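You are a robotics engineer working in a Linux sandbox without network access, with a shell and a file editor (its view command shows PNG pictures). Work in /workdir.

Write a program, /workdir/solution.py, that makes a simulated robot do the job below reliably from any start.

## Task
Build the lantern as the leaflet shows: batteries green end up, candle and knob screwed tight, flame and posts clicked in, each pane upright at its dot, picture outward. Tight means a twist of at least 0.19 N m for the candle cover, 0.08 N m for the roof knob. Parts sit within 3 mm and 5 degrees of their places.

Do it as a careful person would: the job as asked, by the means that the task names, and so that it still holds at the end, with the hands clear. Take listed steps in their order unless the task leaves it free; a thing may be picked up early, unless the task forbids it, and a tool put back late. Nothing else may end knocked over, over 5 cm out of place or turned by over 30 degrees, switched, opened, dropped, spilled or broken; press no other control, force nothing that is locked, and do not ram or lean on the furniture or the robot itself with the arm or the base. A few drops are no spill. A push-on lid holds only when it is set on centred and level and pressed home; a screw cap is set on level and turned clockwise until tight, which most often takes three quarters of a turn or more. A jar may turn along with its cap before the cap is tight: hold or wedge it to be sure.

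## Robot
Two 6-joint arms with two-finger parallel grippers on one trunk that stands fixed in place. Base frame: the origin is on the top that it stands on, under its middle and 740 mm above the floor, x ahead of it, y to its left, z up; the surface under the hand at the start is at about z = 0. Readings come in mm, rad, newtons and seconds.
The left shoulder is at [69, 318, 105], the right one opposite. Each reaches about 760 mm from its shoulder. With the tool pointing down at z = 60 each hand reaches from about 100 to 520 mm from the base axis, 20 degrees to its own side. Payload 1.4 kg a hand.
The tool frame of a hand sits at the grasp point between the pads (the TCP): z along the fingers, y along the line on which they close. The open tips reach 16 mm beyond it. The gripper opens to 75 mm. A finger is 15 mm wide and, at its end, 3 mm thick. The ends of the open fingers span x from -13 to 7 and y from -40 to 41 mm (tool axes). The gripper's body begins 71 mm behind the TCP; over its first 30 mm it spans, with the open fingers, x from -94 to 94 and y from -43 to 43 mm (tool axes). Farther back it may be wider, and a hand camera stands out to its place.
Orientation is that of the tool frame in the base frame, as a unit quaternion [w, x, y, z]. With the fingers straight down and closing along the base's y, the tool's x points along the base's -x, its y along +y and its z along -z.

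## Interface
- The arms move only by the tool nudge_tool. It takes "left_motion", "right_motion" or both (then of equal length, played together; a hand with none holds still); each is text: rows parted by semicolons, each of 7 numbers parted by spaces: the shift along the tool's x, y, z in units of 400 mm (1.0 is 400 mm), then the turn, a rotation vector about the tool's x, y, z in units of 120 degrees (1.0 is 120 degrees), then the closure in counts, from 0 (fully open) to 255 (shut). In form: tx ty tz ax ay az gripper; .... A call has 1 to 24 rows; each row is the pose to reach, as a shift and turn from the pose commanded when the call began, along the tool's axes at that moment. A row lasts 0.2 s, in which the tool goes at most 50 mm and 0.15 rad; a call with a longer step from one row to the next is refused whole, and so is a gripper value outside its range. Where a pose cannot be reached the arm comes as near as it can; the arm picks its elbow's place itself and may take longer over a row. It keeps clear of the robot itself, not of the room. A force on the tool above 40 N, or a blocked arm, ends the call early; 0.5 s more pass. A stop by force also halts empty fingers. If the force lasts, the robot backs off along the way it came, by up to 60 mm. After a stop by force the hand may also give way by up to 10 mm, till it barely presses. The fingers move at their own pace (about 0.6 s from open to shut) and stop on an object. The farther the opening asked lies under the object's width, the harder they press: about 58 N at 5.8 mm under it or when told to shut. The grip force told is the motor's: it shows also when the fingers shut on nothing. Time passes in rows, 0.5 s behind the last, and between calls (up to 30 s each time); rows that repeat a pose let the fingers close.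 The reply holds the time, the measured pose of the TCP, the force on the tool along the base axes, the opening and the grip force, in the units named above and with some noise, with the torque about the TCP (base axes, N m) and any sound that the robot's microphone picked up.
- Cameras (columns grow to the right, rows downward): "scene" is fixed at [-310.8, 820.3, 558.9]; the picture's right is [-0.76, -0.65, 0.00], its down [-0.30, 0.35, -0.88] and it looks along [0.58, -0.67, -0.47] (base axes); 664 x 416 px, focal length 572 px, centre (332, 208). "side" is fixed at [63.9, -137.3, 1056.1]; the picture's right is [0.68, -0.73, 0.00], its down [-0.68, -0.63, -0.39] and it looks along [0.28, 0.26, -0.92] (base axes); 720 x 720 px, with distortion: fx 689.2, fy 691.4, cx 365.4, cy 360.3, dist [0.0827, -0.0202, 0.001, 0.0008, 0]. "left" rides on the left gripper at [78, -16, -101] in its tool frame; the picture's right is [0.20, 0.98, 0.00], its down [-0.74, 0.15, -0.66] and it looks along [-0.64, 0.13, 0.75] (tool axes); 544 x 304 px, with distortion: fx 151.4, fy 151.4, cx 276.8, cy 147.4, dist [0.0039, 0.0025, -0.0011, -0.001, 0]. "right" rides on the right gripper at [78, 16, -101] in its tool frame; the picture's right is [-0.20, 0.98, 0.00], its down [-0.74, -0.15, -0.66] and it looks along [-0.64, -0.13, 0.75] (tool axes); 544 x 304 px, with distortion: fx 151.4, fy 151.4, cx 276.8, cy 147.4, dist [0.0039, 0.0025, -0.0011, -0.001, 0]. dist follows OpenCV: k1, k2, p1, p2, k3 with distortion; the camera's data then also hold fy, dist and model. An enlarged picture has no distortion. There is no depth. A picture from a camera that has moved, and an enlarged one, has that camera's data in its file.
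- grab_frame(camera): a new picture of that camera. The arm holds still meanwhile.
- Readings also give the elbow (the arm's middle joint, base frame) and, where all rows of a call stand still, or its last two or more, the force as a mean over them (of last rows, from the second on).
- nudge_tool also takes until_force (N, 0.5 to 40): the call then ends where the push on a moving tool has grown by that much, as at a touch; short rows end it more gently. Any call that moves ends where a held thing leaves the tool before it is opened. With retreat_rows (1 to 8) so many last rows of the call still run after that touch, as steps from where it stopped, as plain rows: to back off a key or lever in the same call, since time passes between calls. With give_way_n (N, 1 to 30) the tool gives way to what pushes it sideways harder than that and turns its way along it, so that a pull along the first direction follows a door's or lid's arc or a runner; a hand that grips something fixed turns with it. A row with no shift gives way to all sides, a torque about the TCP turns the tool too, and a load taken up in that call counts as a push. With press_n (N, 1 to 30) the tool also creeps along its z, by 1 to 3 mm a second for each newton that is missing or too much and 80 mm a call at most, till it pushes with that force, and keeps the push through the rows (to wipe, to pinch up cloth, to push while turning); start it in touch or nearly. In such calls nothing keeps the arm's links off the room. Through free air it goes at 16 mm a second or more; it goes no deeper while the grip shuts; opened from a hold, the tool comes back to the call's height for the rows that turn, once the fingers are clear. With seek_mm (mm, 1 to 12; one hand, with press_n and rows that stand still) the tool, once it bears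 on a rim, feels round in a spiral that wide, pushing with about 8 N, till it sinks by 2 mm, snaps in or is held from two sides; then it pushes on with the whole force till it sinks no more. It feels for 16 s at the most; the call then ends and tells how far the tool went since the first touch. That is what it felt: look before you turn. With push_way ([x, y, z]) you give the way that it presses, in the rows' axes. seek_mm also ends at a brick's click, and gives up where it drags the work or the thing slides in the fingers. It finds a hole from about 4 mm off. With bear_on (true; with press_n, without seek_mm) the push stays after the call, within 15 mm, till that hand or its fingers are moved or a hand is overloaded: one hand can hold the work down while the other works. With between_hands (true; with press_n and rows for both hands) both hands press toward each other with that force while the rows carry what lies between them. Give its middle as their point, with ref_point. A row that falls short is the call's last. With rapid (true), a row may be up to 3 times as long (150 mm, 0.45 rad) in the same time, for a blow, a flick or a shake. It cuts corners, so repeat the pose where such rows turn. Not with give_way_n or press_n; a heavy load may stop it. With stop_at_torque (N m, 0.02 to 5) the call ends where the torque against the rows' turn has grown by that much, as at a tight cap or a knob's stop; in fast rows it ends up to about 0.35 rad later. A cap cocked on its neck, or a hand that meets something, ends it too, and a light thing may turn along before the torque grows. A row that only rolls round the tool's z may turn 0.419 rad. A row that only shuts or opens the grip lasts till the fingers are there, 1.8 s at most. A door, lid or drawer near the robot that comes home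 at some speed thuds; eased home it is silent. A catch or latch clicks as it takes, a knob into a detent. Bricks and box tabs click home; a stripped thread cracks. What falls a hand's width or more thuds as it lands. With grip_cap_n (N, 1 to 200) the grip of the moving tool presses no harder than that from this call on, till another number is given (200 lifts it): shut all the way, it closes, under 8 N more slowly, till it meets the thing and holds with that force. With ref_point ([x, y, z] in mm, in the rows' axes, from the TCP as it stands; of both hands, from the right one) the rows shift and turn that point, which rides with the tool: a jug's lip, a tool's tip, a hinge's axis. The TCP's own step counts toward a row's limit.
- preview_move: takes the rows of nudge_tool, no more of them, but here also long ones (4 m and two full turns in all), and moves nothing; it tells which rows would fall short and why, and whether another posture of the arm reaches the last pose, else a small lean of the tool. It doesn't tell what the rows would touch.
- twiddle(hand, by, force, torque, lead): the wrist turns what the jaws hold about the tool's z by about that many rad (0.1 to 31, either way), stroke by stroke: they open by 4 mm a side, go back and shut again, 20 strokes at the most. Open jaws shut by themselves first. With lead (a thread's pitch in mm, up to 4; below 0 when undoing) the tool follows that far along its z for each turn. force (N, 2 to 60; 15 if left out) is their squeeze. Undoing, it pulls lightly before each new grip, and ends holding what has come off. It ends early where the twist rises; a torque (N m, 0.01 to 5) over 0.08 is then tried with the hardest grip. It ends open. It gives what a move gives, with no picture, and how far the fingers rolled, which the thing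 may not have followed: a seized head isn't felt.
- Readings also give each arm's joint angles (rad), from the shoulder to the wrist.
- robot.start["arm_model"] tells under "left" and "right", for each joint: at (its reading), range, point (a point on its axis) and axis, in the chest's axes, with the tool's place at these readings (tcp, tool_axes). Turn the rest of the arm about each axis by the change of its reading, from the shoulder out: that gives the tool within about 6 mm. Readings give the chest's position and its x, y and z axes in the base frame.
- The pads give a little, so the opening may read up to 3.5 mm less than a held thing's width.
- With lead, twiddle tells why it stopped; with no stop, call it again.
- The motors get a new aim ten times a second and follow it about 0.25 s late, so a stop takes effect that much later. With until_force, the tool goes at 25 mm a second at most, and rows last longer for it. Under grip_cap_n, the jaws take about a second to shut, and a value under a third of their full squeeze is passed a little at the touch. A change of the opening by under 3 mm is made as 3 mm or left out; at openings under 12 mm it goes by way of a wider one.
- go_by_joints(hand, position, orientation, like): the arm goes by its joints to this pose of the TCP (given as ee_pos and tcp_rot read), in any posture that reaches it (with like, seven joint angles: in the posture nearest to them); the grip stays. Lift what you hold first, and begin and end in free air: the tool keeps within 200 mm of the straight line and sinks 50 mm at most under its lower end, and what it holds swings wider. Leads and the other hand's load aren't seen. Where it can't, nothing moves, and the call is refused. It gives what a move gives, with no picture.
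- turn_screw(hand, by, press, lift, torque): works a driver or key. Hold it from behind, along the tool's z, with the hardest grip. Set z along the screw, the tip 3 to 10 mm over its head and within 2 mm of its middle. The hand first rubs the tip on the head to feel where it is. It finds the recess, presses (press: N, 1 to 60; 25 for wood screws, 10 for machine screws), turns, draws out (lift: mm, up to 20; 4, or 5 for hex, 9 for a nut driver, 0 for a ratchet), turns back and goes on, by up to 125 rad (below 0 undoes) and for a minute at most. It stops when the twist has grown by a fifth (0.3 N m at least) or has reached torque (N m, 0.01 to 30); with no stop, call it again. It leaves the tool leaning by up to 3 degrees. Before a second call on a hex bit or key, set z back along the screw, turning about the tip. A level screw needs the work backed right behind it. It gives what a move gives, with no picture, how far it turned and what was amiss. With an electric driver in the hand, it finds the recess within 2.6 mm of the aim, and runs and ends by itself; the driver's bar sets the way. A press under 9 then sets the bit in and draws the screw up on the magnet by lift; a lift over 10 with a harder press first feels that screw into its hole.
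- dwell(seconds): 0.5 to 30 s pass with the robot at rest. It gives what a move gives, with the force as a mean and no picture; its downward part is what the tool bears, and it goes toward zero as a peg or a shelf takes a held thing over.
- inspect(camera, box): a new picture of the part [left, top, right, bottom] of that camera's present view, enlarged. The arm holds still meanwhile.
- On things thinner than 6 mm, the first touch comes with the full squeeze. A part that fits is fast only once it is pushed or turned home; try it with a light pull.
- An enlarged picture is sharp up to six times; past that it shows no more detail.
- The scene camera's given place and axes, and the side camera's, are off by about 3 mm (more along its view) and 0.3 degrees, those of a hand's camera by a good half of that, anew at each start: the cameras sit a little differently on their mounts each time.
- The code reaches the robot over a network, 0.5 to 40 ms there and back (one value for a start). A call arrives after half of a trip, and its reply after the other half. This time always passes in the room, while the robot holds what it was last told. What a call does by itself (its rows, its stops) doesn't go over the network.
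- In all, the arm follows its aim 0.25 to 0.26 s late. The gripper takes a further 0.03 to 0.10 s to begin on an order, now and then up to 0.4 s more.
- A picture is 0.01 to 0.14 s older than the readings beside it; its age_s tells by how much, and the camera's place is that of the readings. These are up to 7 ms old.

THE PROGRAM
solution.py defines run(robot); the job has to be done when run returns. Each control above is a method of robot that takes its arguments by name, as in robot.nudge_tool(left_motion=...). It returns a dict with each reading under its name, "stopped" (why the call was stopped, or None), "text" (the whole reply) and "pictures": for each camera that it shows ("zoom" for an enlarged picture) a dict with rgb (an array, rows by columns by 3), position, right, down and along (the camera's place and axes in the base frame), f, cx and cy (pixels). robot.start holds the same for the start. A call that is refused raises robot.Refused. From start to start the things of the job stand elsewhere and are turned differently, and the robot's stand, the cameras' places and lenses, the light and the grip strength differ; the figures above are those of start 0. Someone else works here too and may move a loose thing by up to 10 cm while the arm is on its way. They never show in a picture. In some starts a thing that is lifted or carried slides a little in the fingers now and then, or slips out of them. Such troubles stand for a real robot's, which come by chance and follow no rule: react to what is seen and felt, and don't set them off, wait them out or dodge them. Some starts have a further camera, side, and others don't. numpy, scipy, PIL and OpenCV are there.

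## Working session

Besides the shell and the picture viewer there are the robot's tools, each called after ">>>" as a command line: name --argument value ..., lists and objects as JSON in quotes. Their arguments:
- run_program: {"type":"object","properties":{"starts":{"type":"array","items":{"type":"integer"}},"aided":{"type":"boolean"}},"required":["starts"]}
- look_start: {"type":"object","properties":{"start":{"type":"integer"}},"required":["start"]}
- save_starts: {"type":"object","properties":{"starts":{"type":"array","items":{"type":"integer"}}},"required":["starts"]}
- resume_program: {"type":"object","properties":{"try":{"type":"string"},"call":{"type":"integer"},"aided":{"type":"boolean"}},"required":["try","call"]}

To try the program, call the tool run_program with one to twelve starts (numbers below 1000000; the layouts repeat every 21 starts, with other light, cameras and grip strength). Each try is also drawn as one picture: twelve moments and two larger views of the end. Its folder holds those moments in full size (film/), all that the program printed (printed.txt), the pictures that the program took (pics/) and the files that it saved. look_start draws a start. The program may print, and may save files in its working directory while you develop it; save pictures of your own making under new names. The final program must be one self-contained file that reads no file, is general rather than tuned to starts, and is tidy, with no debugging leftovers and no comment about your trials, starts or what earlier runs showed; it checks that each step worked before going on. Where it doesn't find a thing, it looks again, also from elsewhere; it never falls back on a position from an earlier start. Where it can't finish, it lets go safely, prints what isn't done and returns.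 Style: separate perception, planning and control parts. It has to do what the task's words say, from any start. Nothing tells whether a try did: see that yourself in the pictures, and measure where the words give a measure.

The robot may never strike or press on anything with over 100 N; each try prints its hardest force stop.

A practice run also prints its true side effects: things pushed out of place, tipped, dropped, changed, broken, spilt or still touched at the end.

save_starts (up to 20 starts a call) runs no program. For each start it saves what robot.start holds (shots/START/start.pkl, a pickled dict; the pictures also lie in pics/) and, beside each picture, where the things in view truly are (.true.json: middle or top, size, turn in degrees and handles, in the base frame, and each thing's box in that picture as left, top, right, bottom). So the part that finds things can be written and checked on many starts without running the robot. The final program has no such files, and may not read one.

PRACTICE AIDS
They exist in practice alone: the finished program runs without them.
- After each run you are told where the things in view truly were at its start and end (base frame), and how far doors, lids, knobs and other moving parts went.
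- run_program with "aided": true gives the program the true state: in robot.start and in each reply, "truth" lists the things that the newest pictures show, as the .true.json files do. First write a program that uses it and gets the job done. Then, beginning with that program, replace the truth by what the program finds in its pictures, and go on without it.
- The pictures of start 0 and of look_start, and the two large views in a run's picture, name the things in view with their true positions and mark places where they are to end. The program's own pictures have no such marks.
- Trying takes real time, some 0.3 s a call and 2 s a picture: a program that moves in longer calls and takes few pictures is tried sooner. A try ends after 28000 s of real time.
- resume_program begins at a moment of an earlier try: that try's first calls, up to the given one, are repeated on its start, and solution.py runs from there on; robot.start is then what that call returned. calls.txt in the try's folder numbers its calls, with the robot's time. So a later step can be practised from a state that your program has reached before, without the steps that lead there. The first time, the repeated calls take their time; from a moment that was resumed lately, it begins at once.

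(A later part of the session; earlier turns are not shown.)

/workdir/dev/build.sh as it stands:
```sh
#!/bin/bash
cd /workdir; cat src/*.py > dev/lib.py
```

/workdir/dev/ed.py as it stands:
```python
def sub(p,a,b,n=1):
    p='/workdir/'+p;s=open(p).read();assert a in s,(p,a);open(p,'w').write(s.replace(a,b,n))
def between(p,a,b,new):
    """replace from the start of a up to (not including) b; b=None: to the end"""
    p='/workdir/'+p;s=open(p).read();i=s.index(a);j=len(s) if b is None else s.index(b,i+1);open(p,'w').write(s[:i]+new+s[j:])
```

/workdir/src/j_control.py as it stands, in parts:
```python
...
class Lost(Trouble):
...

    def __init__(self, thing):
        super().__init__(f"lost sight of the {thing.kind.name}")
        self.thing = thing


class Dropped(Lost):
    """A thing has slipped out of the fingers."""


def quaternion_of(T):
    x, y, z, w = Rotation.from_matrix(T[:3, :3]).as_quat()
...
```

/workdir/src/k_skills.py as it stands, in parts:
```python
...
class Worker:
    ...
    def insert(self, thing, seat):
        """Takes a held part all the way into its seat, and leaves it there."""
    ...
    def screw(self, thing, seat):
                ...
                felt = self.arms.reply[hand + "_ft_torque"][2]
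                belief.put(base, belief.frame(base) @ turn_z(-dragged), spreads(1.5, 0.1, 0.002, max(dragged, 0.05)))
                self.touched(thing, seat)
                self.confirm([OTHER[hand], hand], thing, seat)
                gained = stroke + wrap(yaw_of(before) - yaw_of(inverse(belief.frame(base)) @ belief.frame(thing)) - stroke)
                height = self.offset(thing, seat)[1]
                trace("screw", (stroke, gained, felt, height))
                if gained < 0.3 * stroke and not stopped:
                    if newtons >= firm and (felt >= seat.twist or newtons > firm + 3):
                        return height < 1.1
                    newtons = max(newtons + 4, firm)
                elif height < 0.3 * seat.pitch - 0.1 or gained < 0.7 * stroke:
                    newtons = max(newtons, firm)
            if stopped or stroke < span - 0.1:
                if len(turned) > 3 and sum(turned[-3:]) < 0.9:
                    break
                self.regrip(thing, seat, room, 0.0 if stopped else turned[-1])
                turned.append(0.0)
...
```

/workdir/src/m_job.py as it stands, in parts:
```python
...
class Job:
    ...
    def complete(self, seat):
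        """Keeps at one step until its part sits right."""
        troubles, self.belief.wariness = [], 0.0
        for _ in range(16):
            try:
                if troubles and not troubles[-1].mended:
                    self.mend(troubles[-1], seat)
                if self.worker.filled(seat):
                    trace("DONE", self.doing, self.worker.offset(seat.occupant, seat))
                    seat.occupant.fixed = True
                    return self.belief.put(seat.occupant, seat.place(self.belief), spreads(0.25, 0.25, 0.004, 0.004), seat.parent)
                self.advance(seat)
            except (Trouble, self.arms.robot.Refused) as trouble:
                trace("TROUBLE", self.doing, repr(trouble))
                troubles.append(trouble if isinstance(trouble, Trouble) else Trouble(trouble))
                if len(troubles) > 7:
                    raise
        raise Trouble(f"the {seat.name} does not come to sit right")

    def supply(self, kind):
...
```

>>> resume_program --try "047_start203" --call 341

```text
start 203: the program ran to its end; ended at 262 s after 0 calls; force stops 0; side effects: lantern candle is still touched; picture: runs/054_start203/film.png
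truly, at the start (base frame, mm): lantern base middle [225.0, 174.0, 19.0], turned -84.0 degrees; battery middle [452.0, 305.0, 25.0], turned 111.0 degrees; battery middle [75.0, -156.0, 25.0], turned 177.0 degrees; battery middle [56.0, 146.0, 25.0], turned -65.0 degrees; giraffe pane middle [193.0, 347.0, 60.0], turned -84.0 degrees; fish pane middle [264.0, 475.0, 60.0], turned -84.0 degrees; flower pane middle [185.0, 466.0, 60.0], turned -84.0 degrees; butterfly pane middle [277.0, 356.0, 60.0], turned -84.0 degrees; top frame middle [399.0, -128.0, 22.0], turned -76.0 degrees; lantern roof middle [417.0, 162.0, 35.0], turned 80.0 degrees; candle cover middle [320.0, 20.0, 31.0], turned -75.0 degrees; flame tip middle [146.0, -86.0, 6.0], turned 56.0 degrees; lantern post middle [364.0, 510.0, 71.0], turned -85.0 degrees; lantern post middle [369.0, 459.0, 71.0], turned -85.0 degrees; lantern post middle [373.0, 407.0, 71.0], turned -85.0 degrees; lantern post middle [377.0, 355.0, 71.0], turned -85.0 degrees
truly, at the end (base frame, mm): lantern base middle [235.0, 177.0, 19.0], turned -112.0 degrees; battery middle [235.0, 176.0, 49.0], turned 29.0 degrees; battery middle [228.0, 161.0, 49.0], turned -160.0 degrees; battery middle [241.0, 192.0, 49.0], turned -115.0 degrees; giraffe pane middle [193.0, 347.0, 60.0], turned -84.0 degrees; fish pane middle [264.0, 475.0, 60.0], turned -84.0 degrees; flower pane middle [185.0, 466.0, 60.0], turned -84.0 degrees; butterfly pane middle [277.0, 356.0, 60.0], turned -84.0 degrees; top frame middle [399.0, -128.0, 22.0], turned -76.0 degrees; lantern roof middle [417.0, 162.0, 35.0], turned 80.0 degrees; candle cover middle [235.0, 177.0, 55.0], turned 85.0 degrees; flame tip middle [146.0, -86.0, 6.0], turned 56.0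 degrees; lantern post middle [364.0, 510.0, 71.0], turned -85.0 degrees; lantern post middle [369.0, 459.0, 71.0], turned -85.0 degrees; lantern post middle [373.0, 407.0, 71.0], turned -85.0 degrees; lantern post middle [377.0, 355.0, 71.0], turned -85.0 degrees
left width 56.6 force [-1.9, -1.1, 12.8] torque [-0.07, -0.26, 0.55]
right width 22.9 force [-0.3, -0.3, 0.3] torque [0.02, 0.01, -0.01]
```

>>> resume_program --try "047_start203" --call 1297

```text
start 203: the program ran to its end; ended at 1162 s after 0 calls; force stops 0; side effects: lantern knob is still touched; picture: runs/055_start203/film.png
truly, at the start (base frame, mm): lantern base middle [225.0, 174.0, 19.0], turned -84.0 degrees; battery middle [452.0, 305.0, 25.0], turned 111.0 degrees; battery middle [75.0, -156.0, 25.0], turned 177.0 degrees; battery middle [56.0, 146.0, 25.0], turned -65.0 degrees; giraffe pane middle [193.0, 347.0, 60.0], turned -84.0 degrees; fish pane middle [264.0, 475.0, 60.0], turned -84.0 degrees; flower pane middle [185.0, 466.0, 60.0], turned -84.0 degrees; butterfly pane middle [277.0, 356.0, 60.0], turned -84.0 degrees; top frame middle [399.0, -128.0, 22.0], turned -76.0 degrees; lantern roof middle [417.0, 162.0, 35.0], turned 80.0 degrees; candle cover middle [320.0, 20.0, 31.0], turned -75.0 degrees; flame tip middle [146.0, -86.0, 6.0], turned 56.0 degrees; lantern post middle [364.0, 510.0, 71.0], turned -85.0 degrees; lantern post middle [369.0, 459.0, 71.0], turned -85.0 degrees; lantern post middle [373.0, 407.0, 71.0], turned -85.0 degrees; lantern post middle [377.0, 355.0, 71.0], turned -85.0 degrees
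truly, at the end (base frame, mm): lantern base middle [243.0, 179.0, 19.0], turned -142.0 degrees; giraffe pane middle [214.0, 217.0, 79.0], turned -142.0 degrees; fish pane middle [205.0, 150.0, 79.0], turned -52.0 degrees; flower pane middle [272.0, 142.0, 79.0], turned 38.0 degrees; butterfly pane middle [281.0, 208.0, 78.0], turned 128.0 degrees; top frame middle [243.0, 179.0, 138.0], turned -53.0 degrees; lantern roof middle [243.0, 179.0, 170.0], turned 36.0 degrees; candle cover middle [243.0, 179.0, 55.0], turned 55.0 degrees; flame tip middle [243.0, 179.0, 97.0], turned 156.0 degrees; lantern post middle [252.0, 247.0, 77.0], turned -143.0 degrees; lantern post middle [311.0, 171.0, 77.0], turned -144.0 degrees; lantern post middle [235.0, 112.0, 77.0], turned -142.0 degrees; lantern post middle [176.0, 188.0, 77.0], turned -143.0 degrees; roof knob middle [243.0, 179.0, 208.0], turned -25.0 degrees; cell block middle [212.0, -35.0, 9.0], turned -90.0 degrees; pane rack middle [228.0, 411.0, 9.0], turned -84.0 degrees
left width 22.6 force [1.6, -0.4, 7.3] torque [0.06, -0.03, 0.34]
right width 42.5 force [0.3, -0.3, 0.5] torque [0.03, 0.0, 0.01]
```

>>> resume_program --try "047_start204" --call 473

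```text
start 204: the program ran to its end; ended at 352 s after 0 calls; force stops 0; side effects: lantern candle is still touched; picture: runs/056_start204/film.png
truly, at the start (base frame, mm): lantern base middle [292.0, -66.0, 19.0], turned -82.0 degrees; battery middle [186.0, -44.0, 25.0], turned 56.0 degrees; battery middle [128.0, -321.0, 25.0], turned 118.0 degrees; battery middle [406.0, -243.0, 25.0], turned -41.0 degrees; giraffe pane middle [188.0, 114.0, 60.0], turned -88.0 degrees; fish pane middle [267.0, 237.0, 60.0], turned -88.0 degrees; flower pane middle [187.0, 234.0, 60.0], turned -88.0 degrees; butterfly pane middle [272.0, 117.0, 60.0], turned -88.0 degrees; top frame middle [495.0, -358.0, 22.0], turned -96.0 degrees; lantern roof middle [471.0, -85.0, 35.0], turned -5.0 degrees; candle cover middle [464.0, -242.0, 31.0], turned -94.0 degrees; flame tip middle [376.0, -285.0, 6.0], turned 170.0 degrees; lantern post middle [471.0, 195.0, 71.0], turned -103.0 degrees; lantern post middle [460.0, 144.0, 71.0], turned -103.0 degrees; lantern post middle [449.0, 94.0, 71.0], turned -103.0 degrees; lantern post middle [437.0, 43.0, 71.0], turned -103.0 degrees
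truly, at the end (base frame, mm): lantern base middle [281.0, -50.0, 19.0], turned -99.0 degrees; battery middle [282.0, -50.0, 49.0], turned 17.0 degrees; battery middle [279.0, -66.0, 49.0], turned 78.0 degrees; battery middle [284.0, -33.0, 49.0], turned 41.0 degrees; giraffe pane middle [188.0, 114.0, 60.0], turned -88.0 degrees; fish pane middle [267.0, 237.0, 60.0], turned -88.0 degrees; flower pane middle [187.0, 234.0, 60.0], turned -88.0 degrees; butterfly pane middle [272.0, 117.0, 60.0], turned -88.0 degrees; top frame middle [495.0, -358.0, 22.0], turned -96.0 degrees; lantern roof middle [471.0, -85.0, 35.0], turned -5.0 degrees; candle cover middle [281.0, -50.0, 55.0], turned 105.0 degrees; flame tip middle [376.0, -285.0, 6.0], turned 170.0 degrees; lantern post middle [471.0, 195.0, 71.0], turned -103.0 degrees; lantern post middle [460.0, 144.0, 71.0], turned -103.0 degrees; lantern post middle [449.0, 94.0, 71.0], turned -103.0 degrees; lantern post middle [437.0, 43.0, 71.0], turned -103.0 degrees
left width 75.0 force [1.4, 0.7, 1.0] torque [0.01, 0.01, 0.01]
right width 56.8 force [0.6, 0.2, 14.7] torque [-0.08, 0.03, 0.5]
```

>>> resume_program --try "047_start204" --call 1236

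```text
start 204: the program ran to its end; ended at 1116 s after 0 calls; force stops 0; side effects: lantern knob is still touched; picture: runs/057_start204/film.png
truly, at the start (base frame, mm): lantern base middle [292.0, -66.0, 19.0], turned -82.0 degrees; battery middle [186.0, -44.0, 25.0], turned 56.0 degrees; battery middle [128.0, -321.0, 25.0], turned 118.0 degrees; battery middle [406.0, -243.0, 25.0], turned -41.0 degrees; giraffe pane middle [188.0, 114.0, 60.0], turned -88.0 degrees; fish pane middle [267.0, 237.0, 60.0], turned -88.0 degrees; flower pane middle [187.0, 234.0, 60.0], turned -88.0 degrees; butterfly pane middle [272.0, 117.0, 60.0], turned -88.0 degrees; top frame middle [495.0, -358.0, 22.0], turned -96.0 degrees; lantern roof middle [471.0, -85.0, 35.0], turned -5.0 degrees; candle cover middle [464.0, -242.0, 31.0], turned -94.0 degrees; flame tip middle [376.0, -285.0, 6.0], turned 170.0 degrees; lantern post middle [471.0, 195.0, 71.0], turned -103.0 degrees; lantern post middle [460.0, 144.0, 71.0], turned -103.0 degrees; lantern post middle [449.0, 94.0, 71.0], turned -103.0 degrees; lantern post middle [437.0, 43.0, 71.0], turned -103.0 degrees
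truly, at the end (base frame, mm): lantern base middle [276.0, -50.0, 19.0], turned 26.0 degrees; giraffe pane middle [298.0, -94.0, 79.0], turned 27.0 degrees; fish pane middle [319.0, -29.0, 79.0], turned 116.0 degrees; flower pane middle [254.0, -8.0, 79.0], turned -154.0 degrees; butterfly pane middle [233.0, -73.0, 79.0], turned -63.0 degrees; top frame middle [276.0, -50.0, 138.0], turned -64.0 degrees; lantern roof middle [276.0, -50.0, 170.0], turned -65.0 degrees; candle cover middle [276.0, -50.0, 55.0], turned -130.0 degrees; flame tip middle [276.0, -50.0, 97.0], turned -32.0 degrees; lantern post middle [340.0, -72.0, 77.0], turned -64.0 degrees; lantern post middle [212.0, -29.0, 77.0], turned 27.0 degrees; lantern post middle [267.0, 67.0, 25.0], turned -114.0 degrees; lantern post middle [298.0, 14.0, 77.0], turned 29.0 degrees; roof knob middle [276.0, -50.0, 208.0], turned -86.0 degrees; pane rack middle [227.0, 175.0, 9.0], turned -88.0 degrees; cell block middle [262.0, -285.0, 9.0], turned -90.0 degrees
left width 12.1 force [1.1, 0.7, 1.2] torque [0.03, 0.02, 0.02]
right width 22.6 force [-2.6, -4.9, 1.8] torque [0.15, -0.09, 0.29]
```

>>> resume_program --try "047_start205" --call 364

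```text
start 205: the program ran to its end; ended at 268 s after 0 calls; force stops 0; side effects: lantern candle is still touched; picture: runs/058_start205/film.png
truly, at the start (base frame, mm): lantern base middle [322.0, 164.0, 19.0], turned -93.0 degrees; battery middle [179.0, 200.0, 25.0], turned 152.0 degrees; battery middle [127.0, 3.0, 25.0], turned -159.0 degrees; battery middle [200.0, 92.0, 25.0], turned 157.0 degrees; giraffe pane middle [233.0, 397.0, 60.0], turned -110.0 degrees; fish pane middle [353.0, 482.0, 60.0], turned -110.0 degrees; flower pane middle [278.0, 509.0, 60.0], turned -110.0 degrees; butterfly pane middle [313.0, 369.0, 60.0], turned -110.0 degrees; top frame middle [472.0, -82.0, 22.0], turned -96.0 degrees; lantern roof middle [479.0, 105.0, 35.0], turned -90.0 degrees; candle cover middle [340.0, 44.0, 31.0], turned -95.0 degrees; flame tip middle [359.0, -41.0, 6.0], turned 90.0 degrees; lantern post middle [508.0, 551.0, 71.0], turned -98.0 degrees; lantern post middle [501.0, 499.0, 71.0], turned -98.0 degrees; lantern post middle [493.0, 448.0, 71.0], turned -98.0 degrees; lantern post middle [486.0, 396.0, 71.0], turned -98.0 degrees
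truly, at the end (base frame, mm): lantern base middle [326.0, 172.0, 19.0], turned -111.0 degrees; battery middle [320.0, 157.0, 49.0], turned 85.0 degrees; battery middle [326.0, 172.0, 49.0], turned -136.0 degrees; battery middle [332.0, 188.0, 49.0], turned 104.0 degrees; giraffe pane middle [233.0, 397.0, 60.0], turned -110.0 degrees; fish pane middle [353.0, 482.0, 60.0], turned -110.0 degrees; flower pane middle [278.0, 509.0, 60.0], turned -110.0 degrees; butterfly pane middle [313.0, 369.0, 60.0], turned -110.0 degrees; top frame middle [472.0, -82.0, 22.0], turned -96.0 degrees; lantern roof middle [479.0, 105.0, 35.0], turned -90.0 degrees; candle cover middle [326.0, 172.0, 55.0], turned 77.0 degrees; flame tip middle [359.0, -41.0, 6.0], turned 90.0 degrees; lantern post middle [508.0, 551.0, 71.0], turned -98.0 degrees; lantern post middle [501.0, 499.0, 71.0], turned -98.0 degrees; lantern post middle [493.0, 448.0, 71.0], turned -98.0 degrees; lantern post middle [486.0, 396.0, 71.0], turned -98.0 degrees
left width 57.0 force [-2.2, 1.0, 13.1] torque [-0.21, -0.36, 0.4]
right width 75.0 force [-0.4, -0.4, 1.0] torque [-0.02, 0.03, -0.02]
```

>>> resume_program --try "047_start205" --call 1179

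```text
start 205: the program ran to its end; ended at 1119 s after 0 calls; force stops 0; side effects: lantern knob is still touched; picture: runs/059_start205/film.png
truly, at the start (base frame, mm): lantern base middle [322.0, 164.0, 19.0], turned -93.0 degrees; battery middle [179.0, 200.0, 25.0], turned 152.0 degrees; battery middle [127.0, 3.0, 25.0], turned -159.0 degrees; battery middle [200.0, 92.0, 25.0], turned 157.0 degrees; giraffe pane middle [233.0, 397.0, 60.0], turned -110.0 degrees; fish pane middle [353.0, 482.0, 60.0], turned -110.0 degrees; flower pane middle [278.0, 509.0, 60.0], turned -110.0 degrees; butterfly pane middle [313.0, 369.0, 60.0], turned -110.0 degrees; top frame middle [472.0, -82.0, 22.0], turned -96.0 degrees; lantern roof middle [479.0, 105.0, 35.0], turned -90.0 degrees; candle cover middle [340.0, 44.0, 31.0], turned -95.0 degrees; flame tip middle [359.0, -41.0, 6.0], turned 90.0 degrees; lantern post middle [508.0, 551.0, 71.0], turned -98.0 degrees; lantern post middle [501.0, 499.0, 71.0], turned -98.0 degrees; lantern post middle [493.0, 448.0, 71.0], turned -98.0 degrees; lantern post middle [486.0, 396.0, 71.0], turned -98.0 degrees
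truly, at the end (base frame, mm): lantern base middle [303.0, 188.0, 19.0], turned -105.0 degrees; giraffe pane middle [256.0, 200.0, 79.0], turned -104.0 degrees; fish pane middle [291.0, 142.0, 79.0], turned -15.0 degrees; flower pane middle [349.0, 176.0, 79.0], turned 75.0 degrees; butterfly pane middle [315.0, 235.0, 78.0], turned 166.0 degrees; top frame middle [303.0, 188.0, 138.0], turned -105.0 degrees; lantern roof middle [303.0, 188.0, 170.0], turned -106.0 degrees; candle cover middle [303.0, 188.0, 55.0], turned 83.0 degrees; flame tip middle [303.0, 188.0, 96.0], turned -139.0 degrees; lantern post middle [269.0, 247.0, 77.0], turned -16.0 degrees; lantern post middle [362.0, 222.0, 77.0], turned -105.0 degrees; lantern post middle [337.0, 130.0, 77.0], turned -104.0 degrees; lantern post middle [244.0, 154.0, 77.0], turned -105.0 degrees; roof knob middle [303.0, 188.0, 208.0], turned -15.0 degrees; cell block middle [262.0, -35.0, 9.0], turned -90.0 degrees; frame rest middle [472.0, -82.0, 9.0], turned -96.0 degrees
left width 22.4 force [1.4, -1.4, 8.0] torque [0.05, -0.06, 0.43]
right width 25.2 force [-2.2, -1.0, 0.0] torque [0.0, 0.02, 0.0]
```

>>> resume_program --try "047_start206" --call 319

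```text
start 206: the program ran to its end; ended at 251 s after 0 calls; force stops 0; side effects: lantern candle is still touched; picture: runs/060_start206/film.png
truly, at the start (base frame, mm): lantern base middle [307.0, -181.0, 19.0], turned 178.0 degrees; battery middle [466.0, -164.0, 25.0], turned -97.0 degrees; battery middle [470.0, -94.0, 25.0], turned 32.0 degrees; battery middle [287.0, -67.0, 25.0], turned -88.0 degrees; giraffe pane middle [242.0, 15.0, 60.0], turned -66.0 degrees; fish pane middle [270.0, 159.0, 60.0], turned -66.0 degrees; flower pane middle [197.0, 127.0, 60.0], turned -66.0 degrees; butterfly pane middle [319.0, 50.0, 60.0], turned -66.0 degrees; top frame middle [474.0, -472.0, 22.0], turned -110.0 degrees; lantern roof middle [473.0, -270.0, 35.0], turned -80.0 degrees; candle cover middle [187.0, -542.0, 31.0], turned 32.0 degrees; flame tip middle [253.0, -580.0, 6.0], turned -130.0 degrees; lantern post middle [466.0, 217.0, 71.0], turned -111.0 degrees; lantern post middle [448.0, 168.0, 71.0], turned -111.0 degrees; lantern post middle [430.0, 119.0, 71.0], turned -111.0 degrees; lantern post middle [411.0, 71.0, 71.0], turned -111.0 degrees
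truly, at the end (base frame, mm): lantern base middle [305.0, -175.0, 19.0], turned 158.0 degrees; battery middle [306.0, -174.0, 49.0], turned -104.0 degrees; battery middle [290.0, -169.0, 49.0], turned -4.0 degrees; battery middle [321.0, -181.0, 49.0], turned -94.0 degrees; giraffe pane middle [242.0, 15.0, 60.0], turned -66.0 degrees; fish pane middle [270.0, 159.0, 60.0], turned -66.0 degrees; flower pane middle [197.0, 127.0, 60.0], turned -66.0 degrees; butterfly pane middle [319.0, 50.0, 60.0], turned -66.0 degrees; top frame middle [474.0, -472.0, 22.0], turned -110.0 degrees; lantern roof middle [473.0, -270.0, 35.0], turned -80.0 degrees; candle cover middle [305.0, -175.0, 55.0], turned -80.0 degrees; flame tip middle [253.0, -580.0, 6.0], turned -130.0 degrees; lantern post middle [466.0, 217.0, 71.0], turned -111.0 degrees; lantern post middle [448.0, 168.0, 71.0], turned -111.0 degrees; lantern post middle [430.0, 119.0, 71.0], turned -111.0 degrees; lantern post middle [411.0, 71.0, 71.0], turned -111.0 degrees
left width 74.9 force [-0.9, 0.7, -1.1] torque [0.02, 0.03, 0.03]
right width 56.6 force [0.4, -1.5, 14.0] torque [0.15, -0.16, 0.67]
```

>>> resume_program --try "047_start206" --call 1081

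```text
start 206: the program ran to its end; ended at 1028 s after 0 calls; force stops 0; side effects: none; picture: runs/061_start206/film.png
truly, at the start (base frame, mm): lantern base middle [307.0, -181.0, 19.0], turned 178.0 degrees; battery middle [466.0, -164.0, 25.0], turned -97.0 degrees; battery middle [470.0, -94.0, 25.0], turned 32.0 degrees; battery middle [287.0, -67.0, 25.0], turned -88.0 degrees; giraffe pane middle [242.0, 15.0, 60.0], turned -66.0 degrees; fish pane middle [270.0, 159.0, 60.0], turned -66.0 degrees; flower pane middle [197.0, 127.0, 60.0], turned -66.0 degrees; butterfly pane middle [319.0, 50.0, 60.0], turned -66.0 degrees; top frame middle [474.0, -472.0, 22.0], turned -110.0 degrees; lantern roof middle [473.0, -270.0, 35.0], turned -80.0 degrees; candle cover middle [187.0, -542.0, 31.0], turned 32.0 degrees; flame tip middle [253.0, -580.0, 6.0], turned -130.0 degrees; lantern post middle [466.0, 217.0, 71.0], turned -111.0 degrees; lantern post middle [448.0, 168.0, 71.0], turned -111.0 degrees; lantern post middle [430.0, 119.0, 71.0], turned -111.0 degrees; lantern post middle [411.0, 71.0, 71.0], turned -111.0 degrees
truly, at the end (base frame, mm): lantern base middle [285.0, -208.0, 19.0], turned -165.0 degrees; giraffe pane middle [262.0, -86.0, 14.0], turned -173.0 degrees; fish pane middle [197.0, 28.0, 15.0], turned 48.0 degrees; flower pane middle [253.0, -87.0, 17.0], turned -163.0 degrees; butterfly pane middle [272.0, -57.0, 26.0], turned -125.0 degrees; top frame middle [390.0, -39.0, 4.0], turned -53.0 degrees; lantern roof middle [383.0, -43.0, 44.0], turned -23.0 degrees; candle cover middle [285.0, -208.0, 55.0], turned -43.0 degrees; flame tip middle [285.0, -210.0, 97.0], turned -151.0 degrees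; lantern post middle [445.0, -130.0, 8.0], turned -83.0 degrees; lantern post middle [160.0, -75.0, 8.0], turned -132.0 degrees; lantern post middle [344.0, -242.0, 77.0], turned -163.0 degrees; lantern post middle [251.0, -266.0, 79.0], turned -75.0 degrees; roof knob middle [289.0, -165.0, 36.0], turned -96.0 degrees; pane rack middle [253.0, 94.0, 9.0], turned -67.0 degrees; cell block middle [286.0, -408.0, 9.0], turned -85.0 degrees
left width 12.2 force [-0.5, 0.3, -0.6] torque [0.02, 0.02, 0.03]
right width 0.0 force [-1.5, -3.5, -4.2] torque [0.06, 0.0, 0.09]
```

```bash
cd /workdir && cp dev/final_047.py solution.py && md5sum solution.py
```

```text
9e2e53b93217b91e062bc15490569db2  solution.py
```

View /workdir/runs/061_start206/film.png

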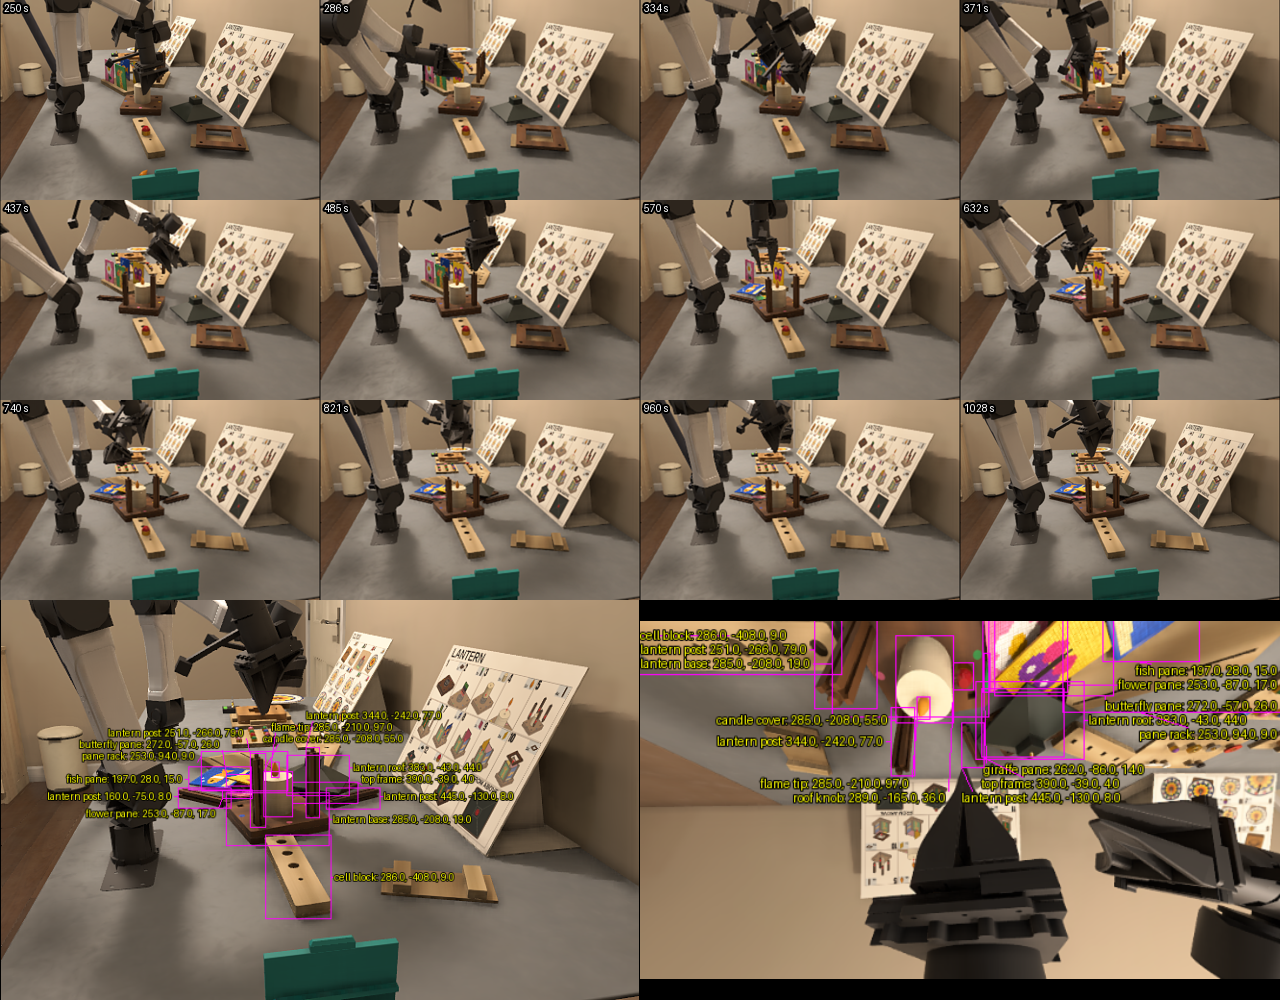

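```bash
cd /workdir && md5sum solution.py dev/final_047.py && grep -n -A16 "^class Seat" src/*.py
```

```text
9e2e53b93217b91e062bc15490569db2  solution.py
9e2e53b93217b91e062bc15490569db2  dev/final_047.py
src/i_plan.py:270:class Seat:
src/i_plan.py-271-    """Where a part belongs: its pose on a parent, and how it is made fast there.
src/i_plan.py-272-
src/i_plan.py-273-    mouths are the heights over that pose at which it enters an opening, the highest first, and play is how
src/i_plan.py-274-    well it has to be aimed at them; marks are the things that show where the seat is; twist, in N m, and
src/i_plan.py-275-    pitch are for a thread.
src/i_plan.py-276-    """
src/i_plan.py-277-
src/i_plan.py-278-    def __init__(self, kind, parent, local, mouths=(0.0,), play=1.0, marks=(), clicks=False, twist=0.0, pitch=0.0, name=None):
src/i_plan.py-279-        self.kind, self.name, self.parent, self.local = kind, name or kind.name, parent, local
src/i_plan.py-280-        self.mouths, self.play, self.marks = mouths, play, list(marks)
src/i_plan.py-281-        self.clicks, self.twist, self.pitch = clicks, twist, pitch
src/i_plan.py-282-        self.push = 33.0 if clicks else 50 * twist
src/i_plan.py-283-        self.occupant, self.fast, self.moves = None, False, []
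src/i_plan.py-284-
src/i_plan.py-285-    def place(self, belief):
src/i_plan.py-286-        return belief.frame(self.parent) @ self.local
```

```bash
cd /workdir && python - <<'E'
import sys;sys.path.insert(0,'dev')
from ed import *
sub('src/k_skills.py','''                    if newtons >= firm and (felt >= seat.twist or newtons > firm + 3):
''','''                    if newtons >= firm and felt >= seat.twist * (0.75 if newtons > firm + 3 else 1):
                        print(f"The {seat.name} stands still under a twist of {felt:.2f} N m.")
''')
sub('src/m_job.py','''                if len(troubles) > 7:
                    raise
''','''                if len(troubles) > 7:
                    raise
                print(f"Another go at the {seat.name}: {trouble}.")
''')
sub('src/j_control.py','''    def __init__(self, thing):
        super().__init__(f"lost sight of the {thing.kind.name}")
''','''    WORDS = "is not where it was expected"

    def __init__(self, thing):
        super().__init__(f"the {thing.kind.name} {self.WORDS}")
''')
sub('src/j_control.py','''    """A thing has slipped out of the fingers."""
''','''    """A thing has slipped out of the fingers."""

    WORDS = "has slipped out of the fingers"
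''')
E
dev/build.sh && python dev/final.py && cp dev/final_solution.py solution.py && diff dev/final_047.py solution.py; python -c "import solution" && md5sum solution.py; rm -rf __pycache__
```

```text
unused global _ 191
unused global _ 192
3125 lines; longest 140 ; over 140: 0
2186a2187,2188
>     WORDS = "is not where it was expected"
> 
2188c2190
<         super().__init__(f"lost sight of the {thing.kind.name}")
---
>         super().__init__(f"the {thing.kind.name} {self.WORDS}")
2194a2197,2198
>     WORDS = "has slipped out of the fingers"
> 
2782c2786,2787
<                     if newtons >= firm and (felt >= seat.twist or newtons > firm + 3):
---
>                     if newtons >= firm and felt >= seat.twist * (0.75 if newtons > firm + 3 else 1):
>                         print(f"The {seat.name} stands still under a twist of {felt:.2f} N m.")
2993a2999
>                 print(f"Another go at the {seat.name}: {trouble}.")
5c5b21d23b9e0c0c6995623d1351431a  solution.py
```

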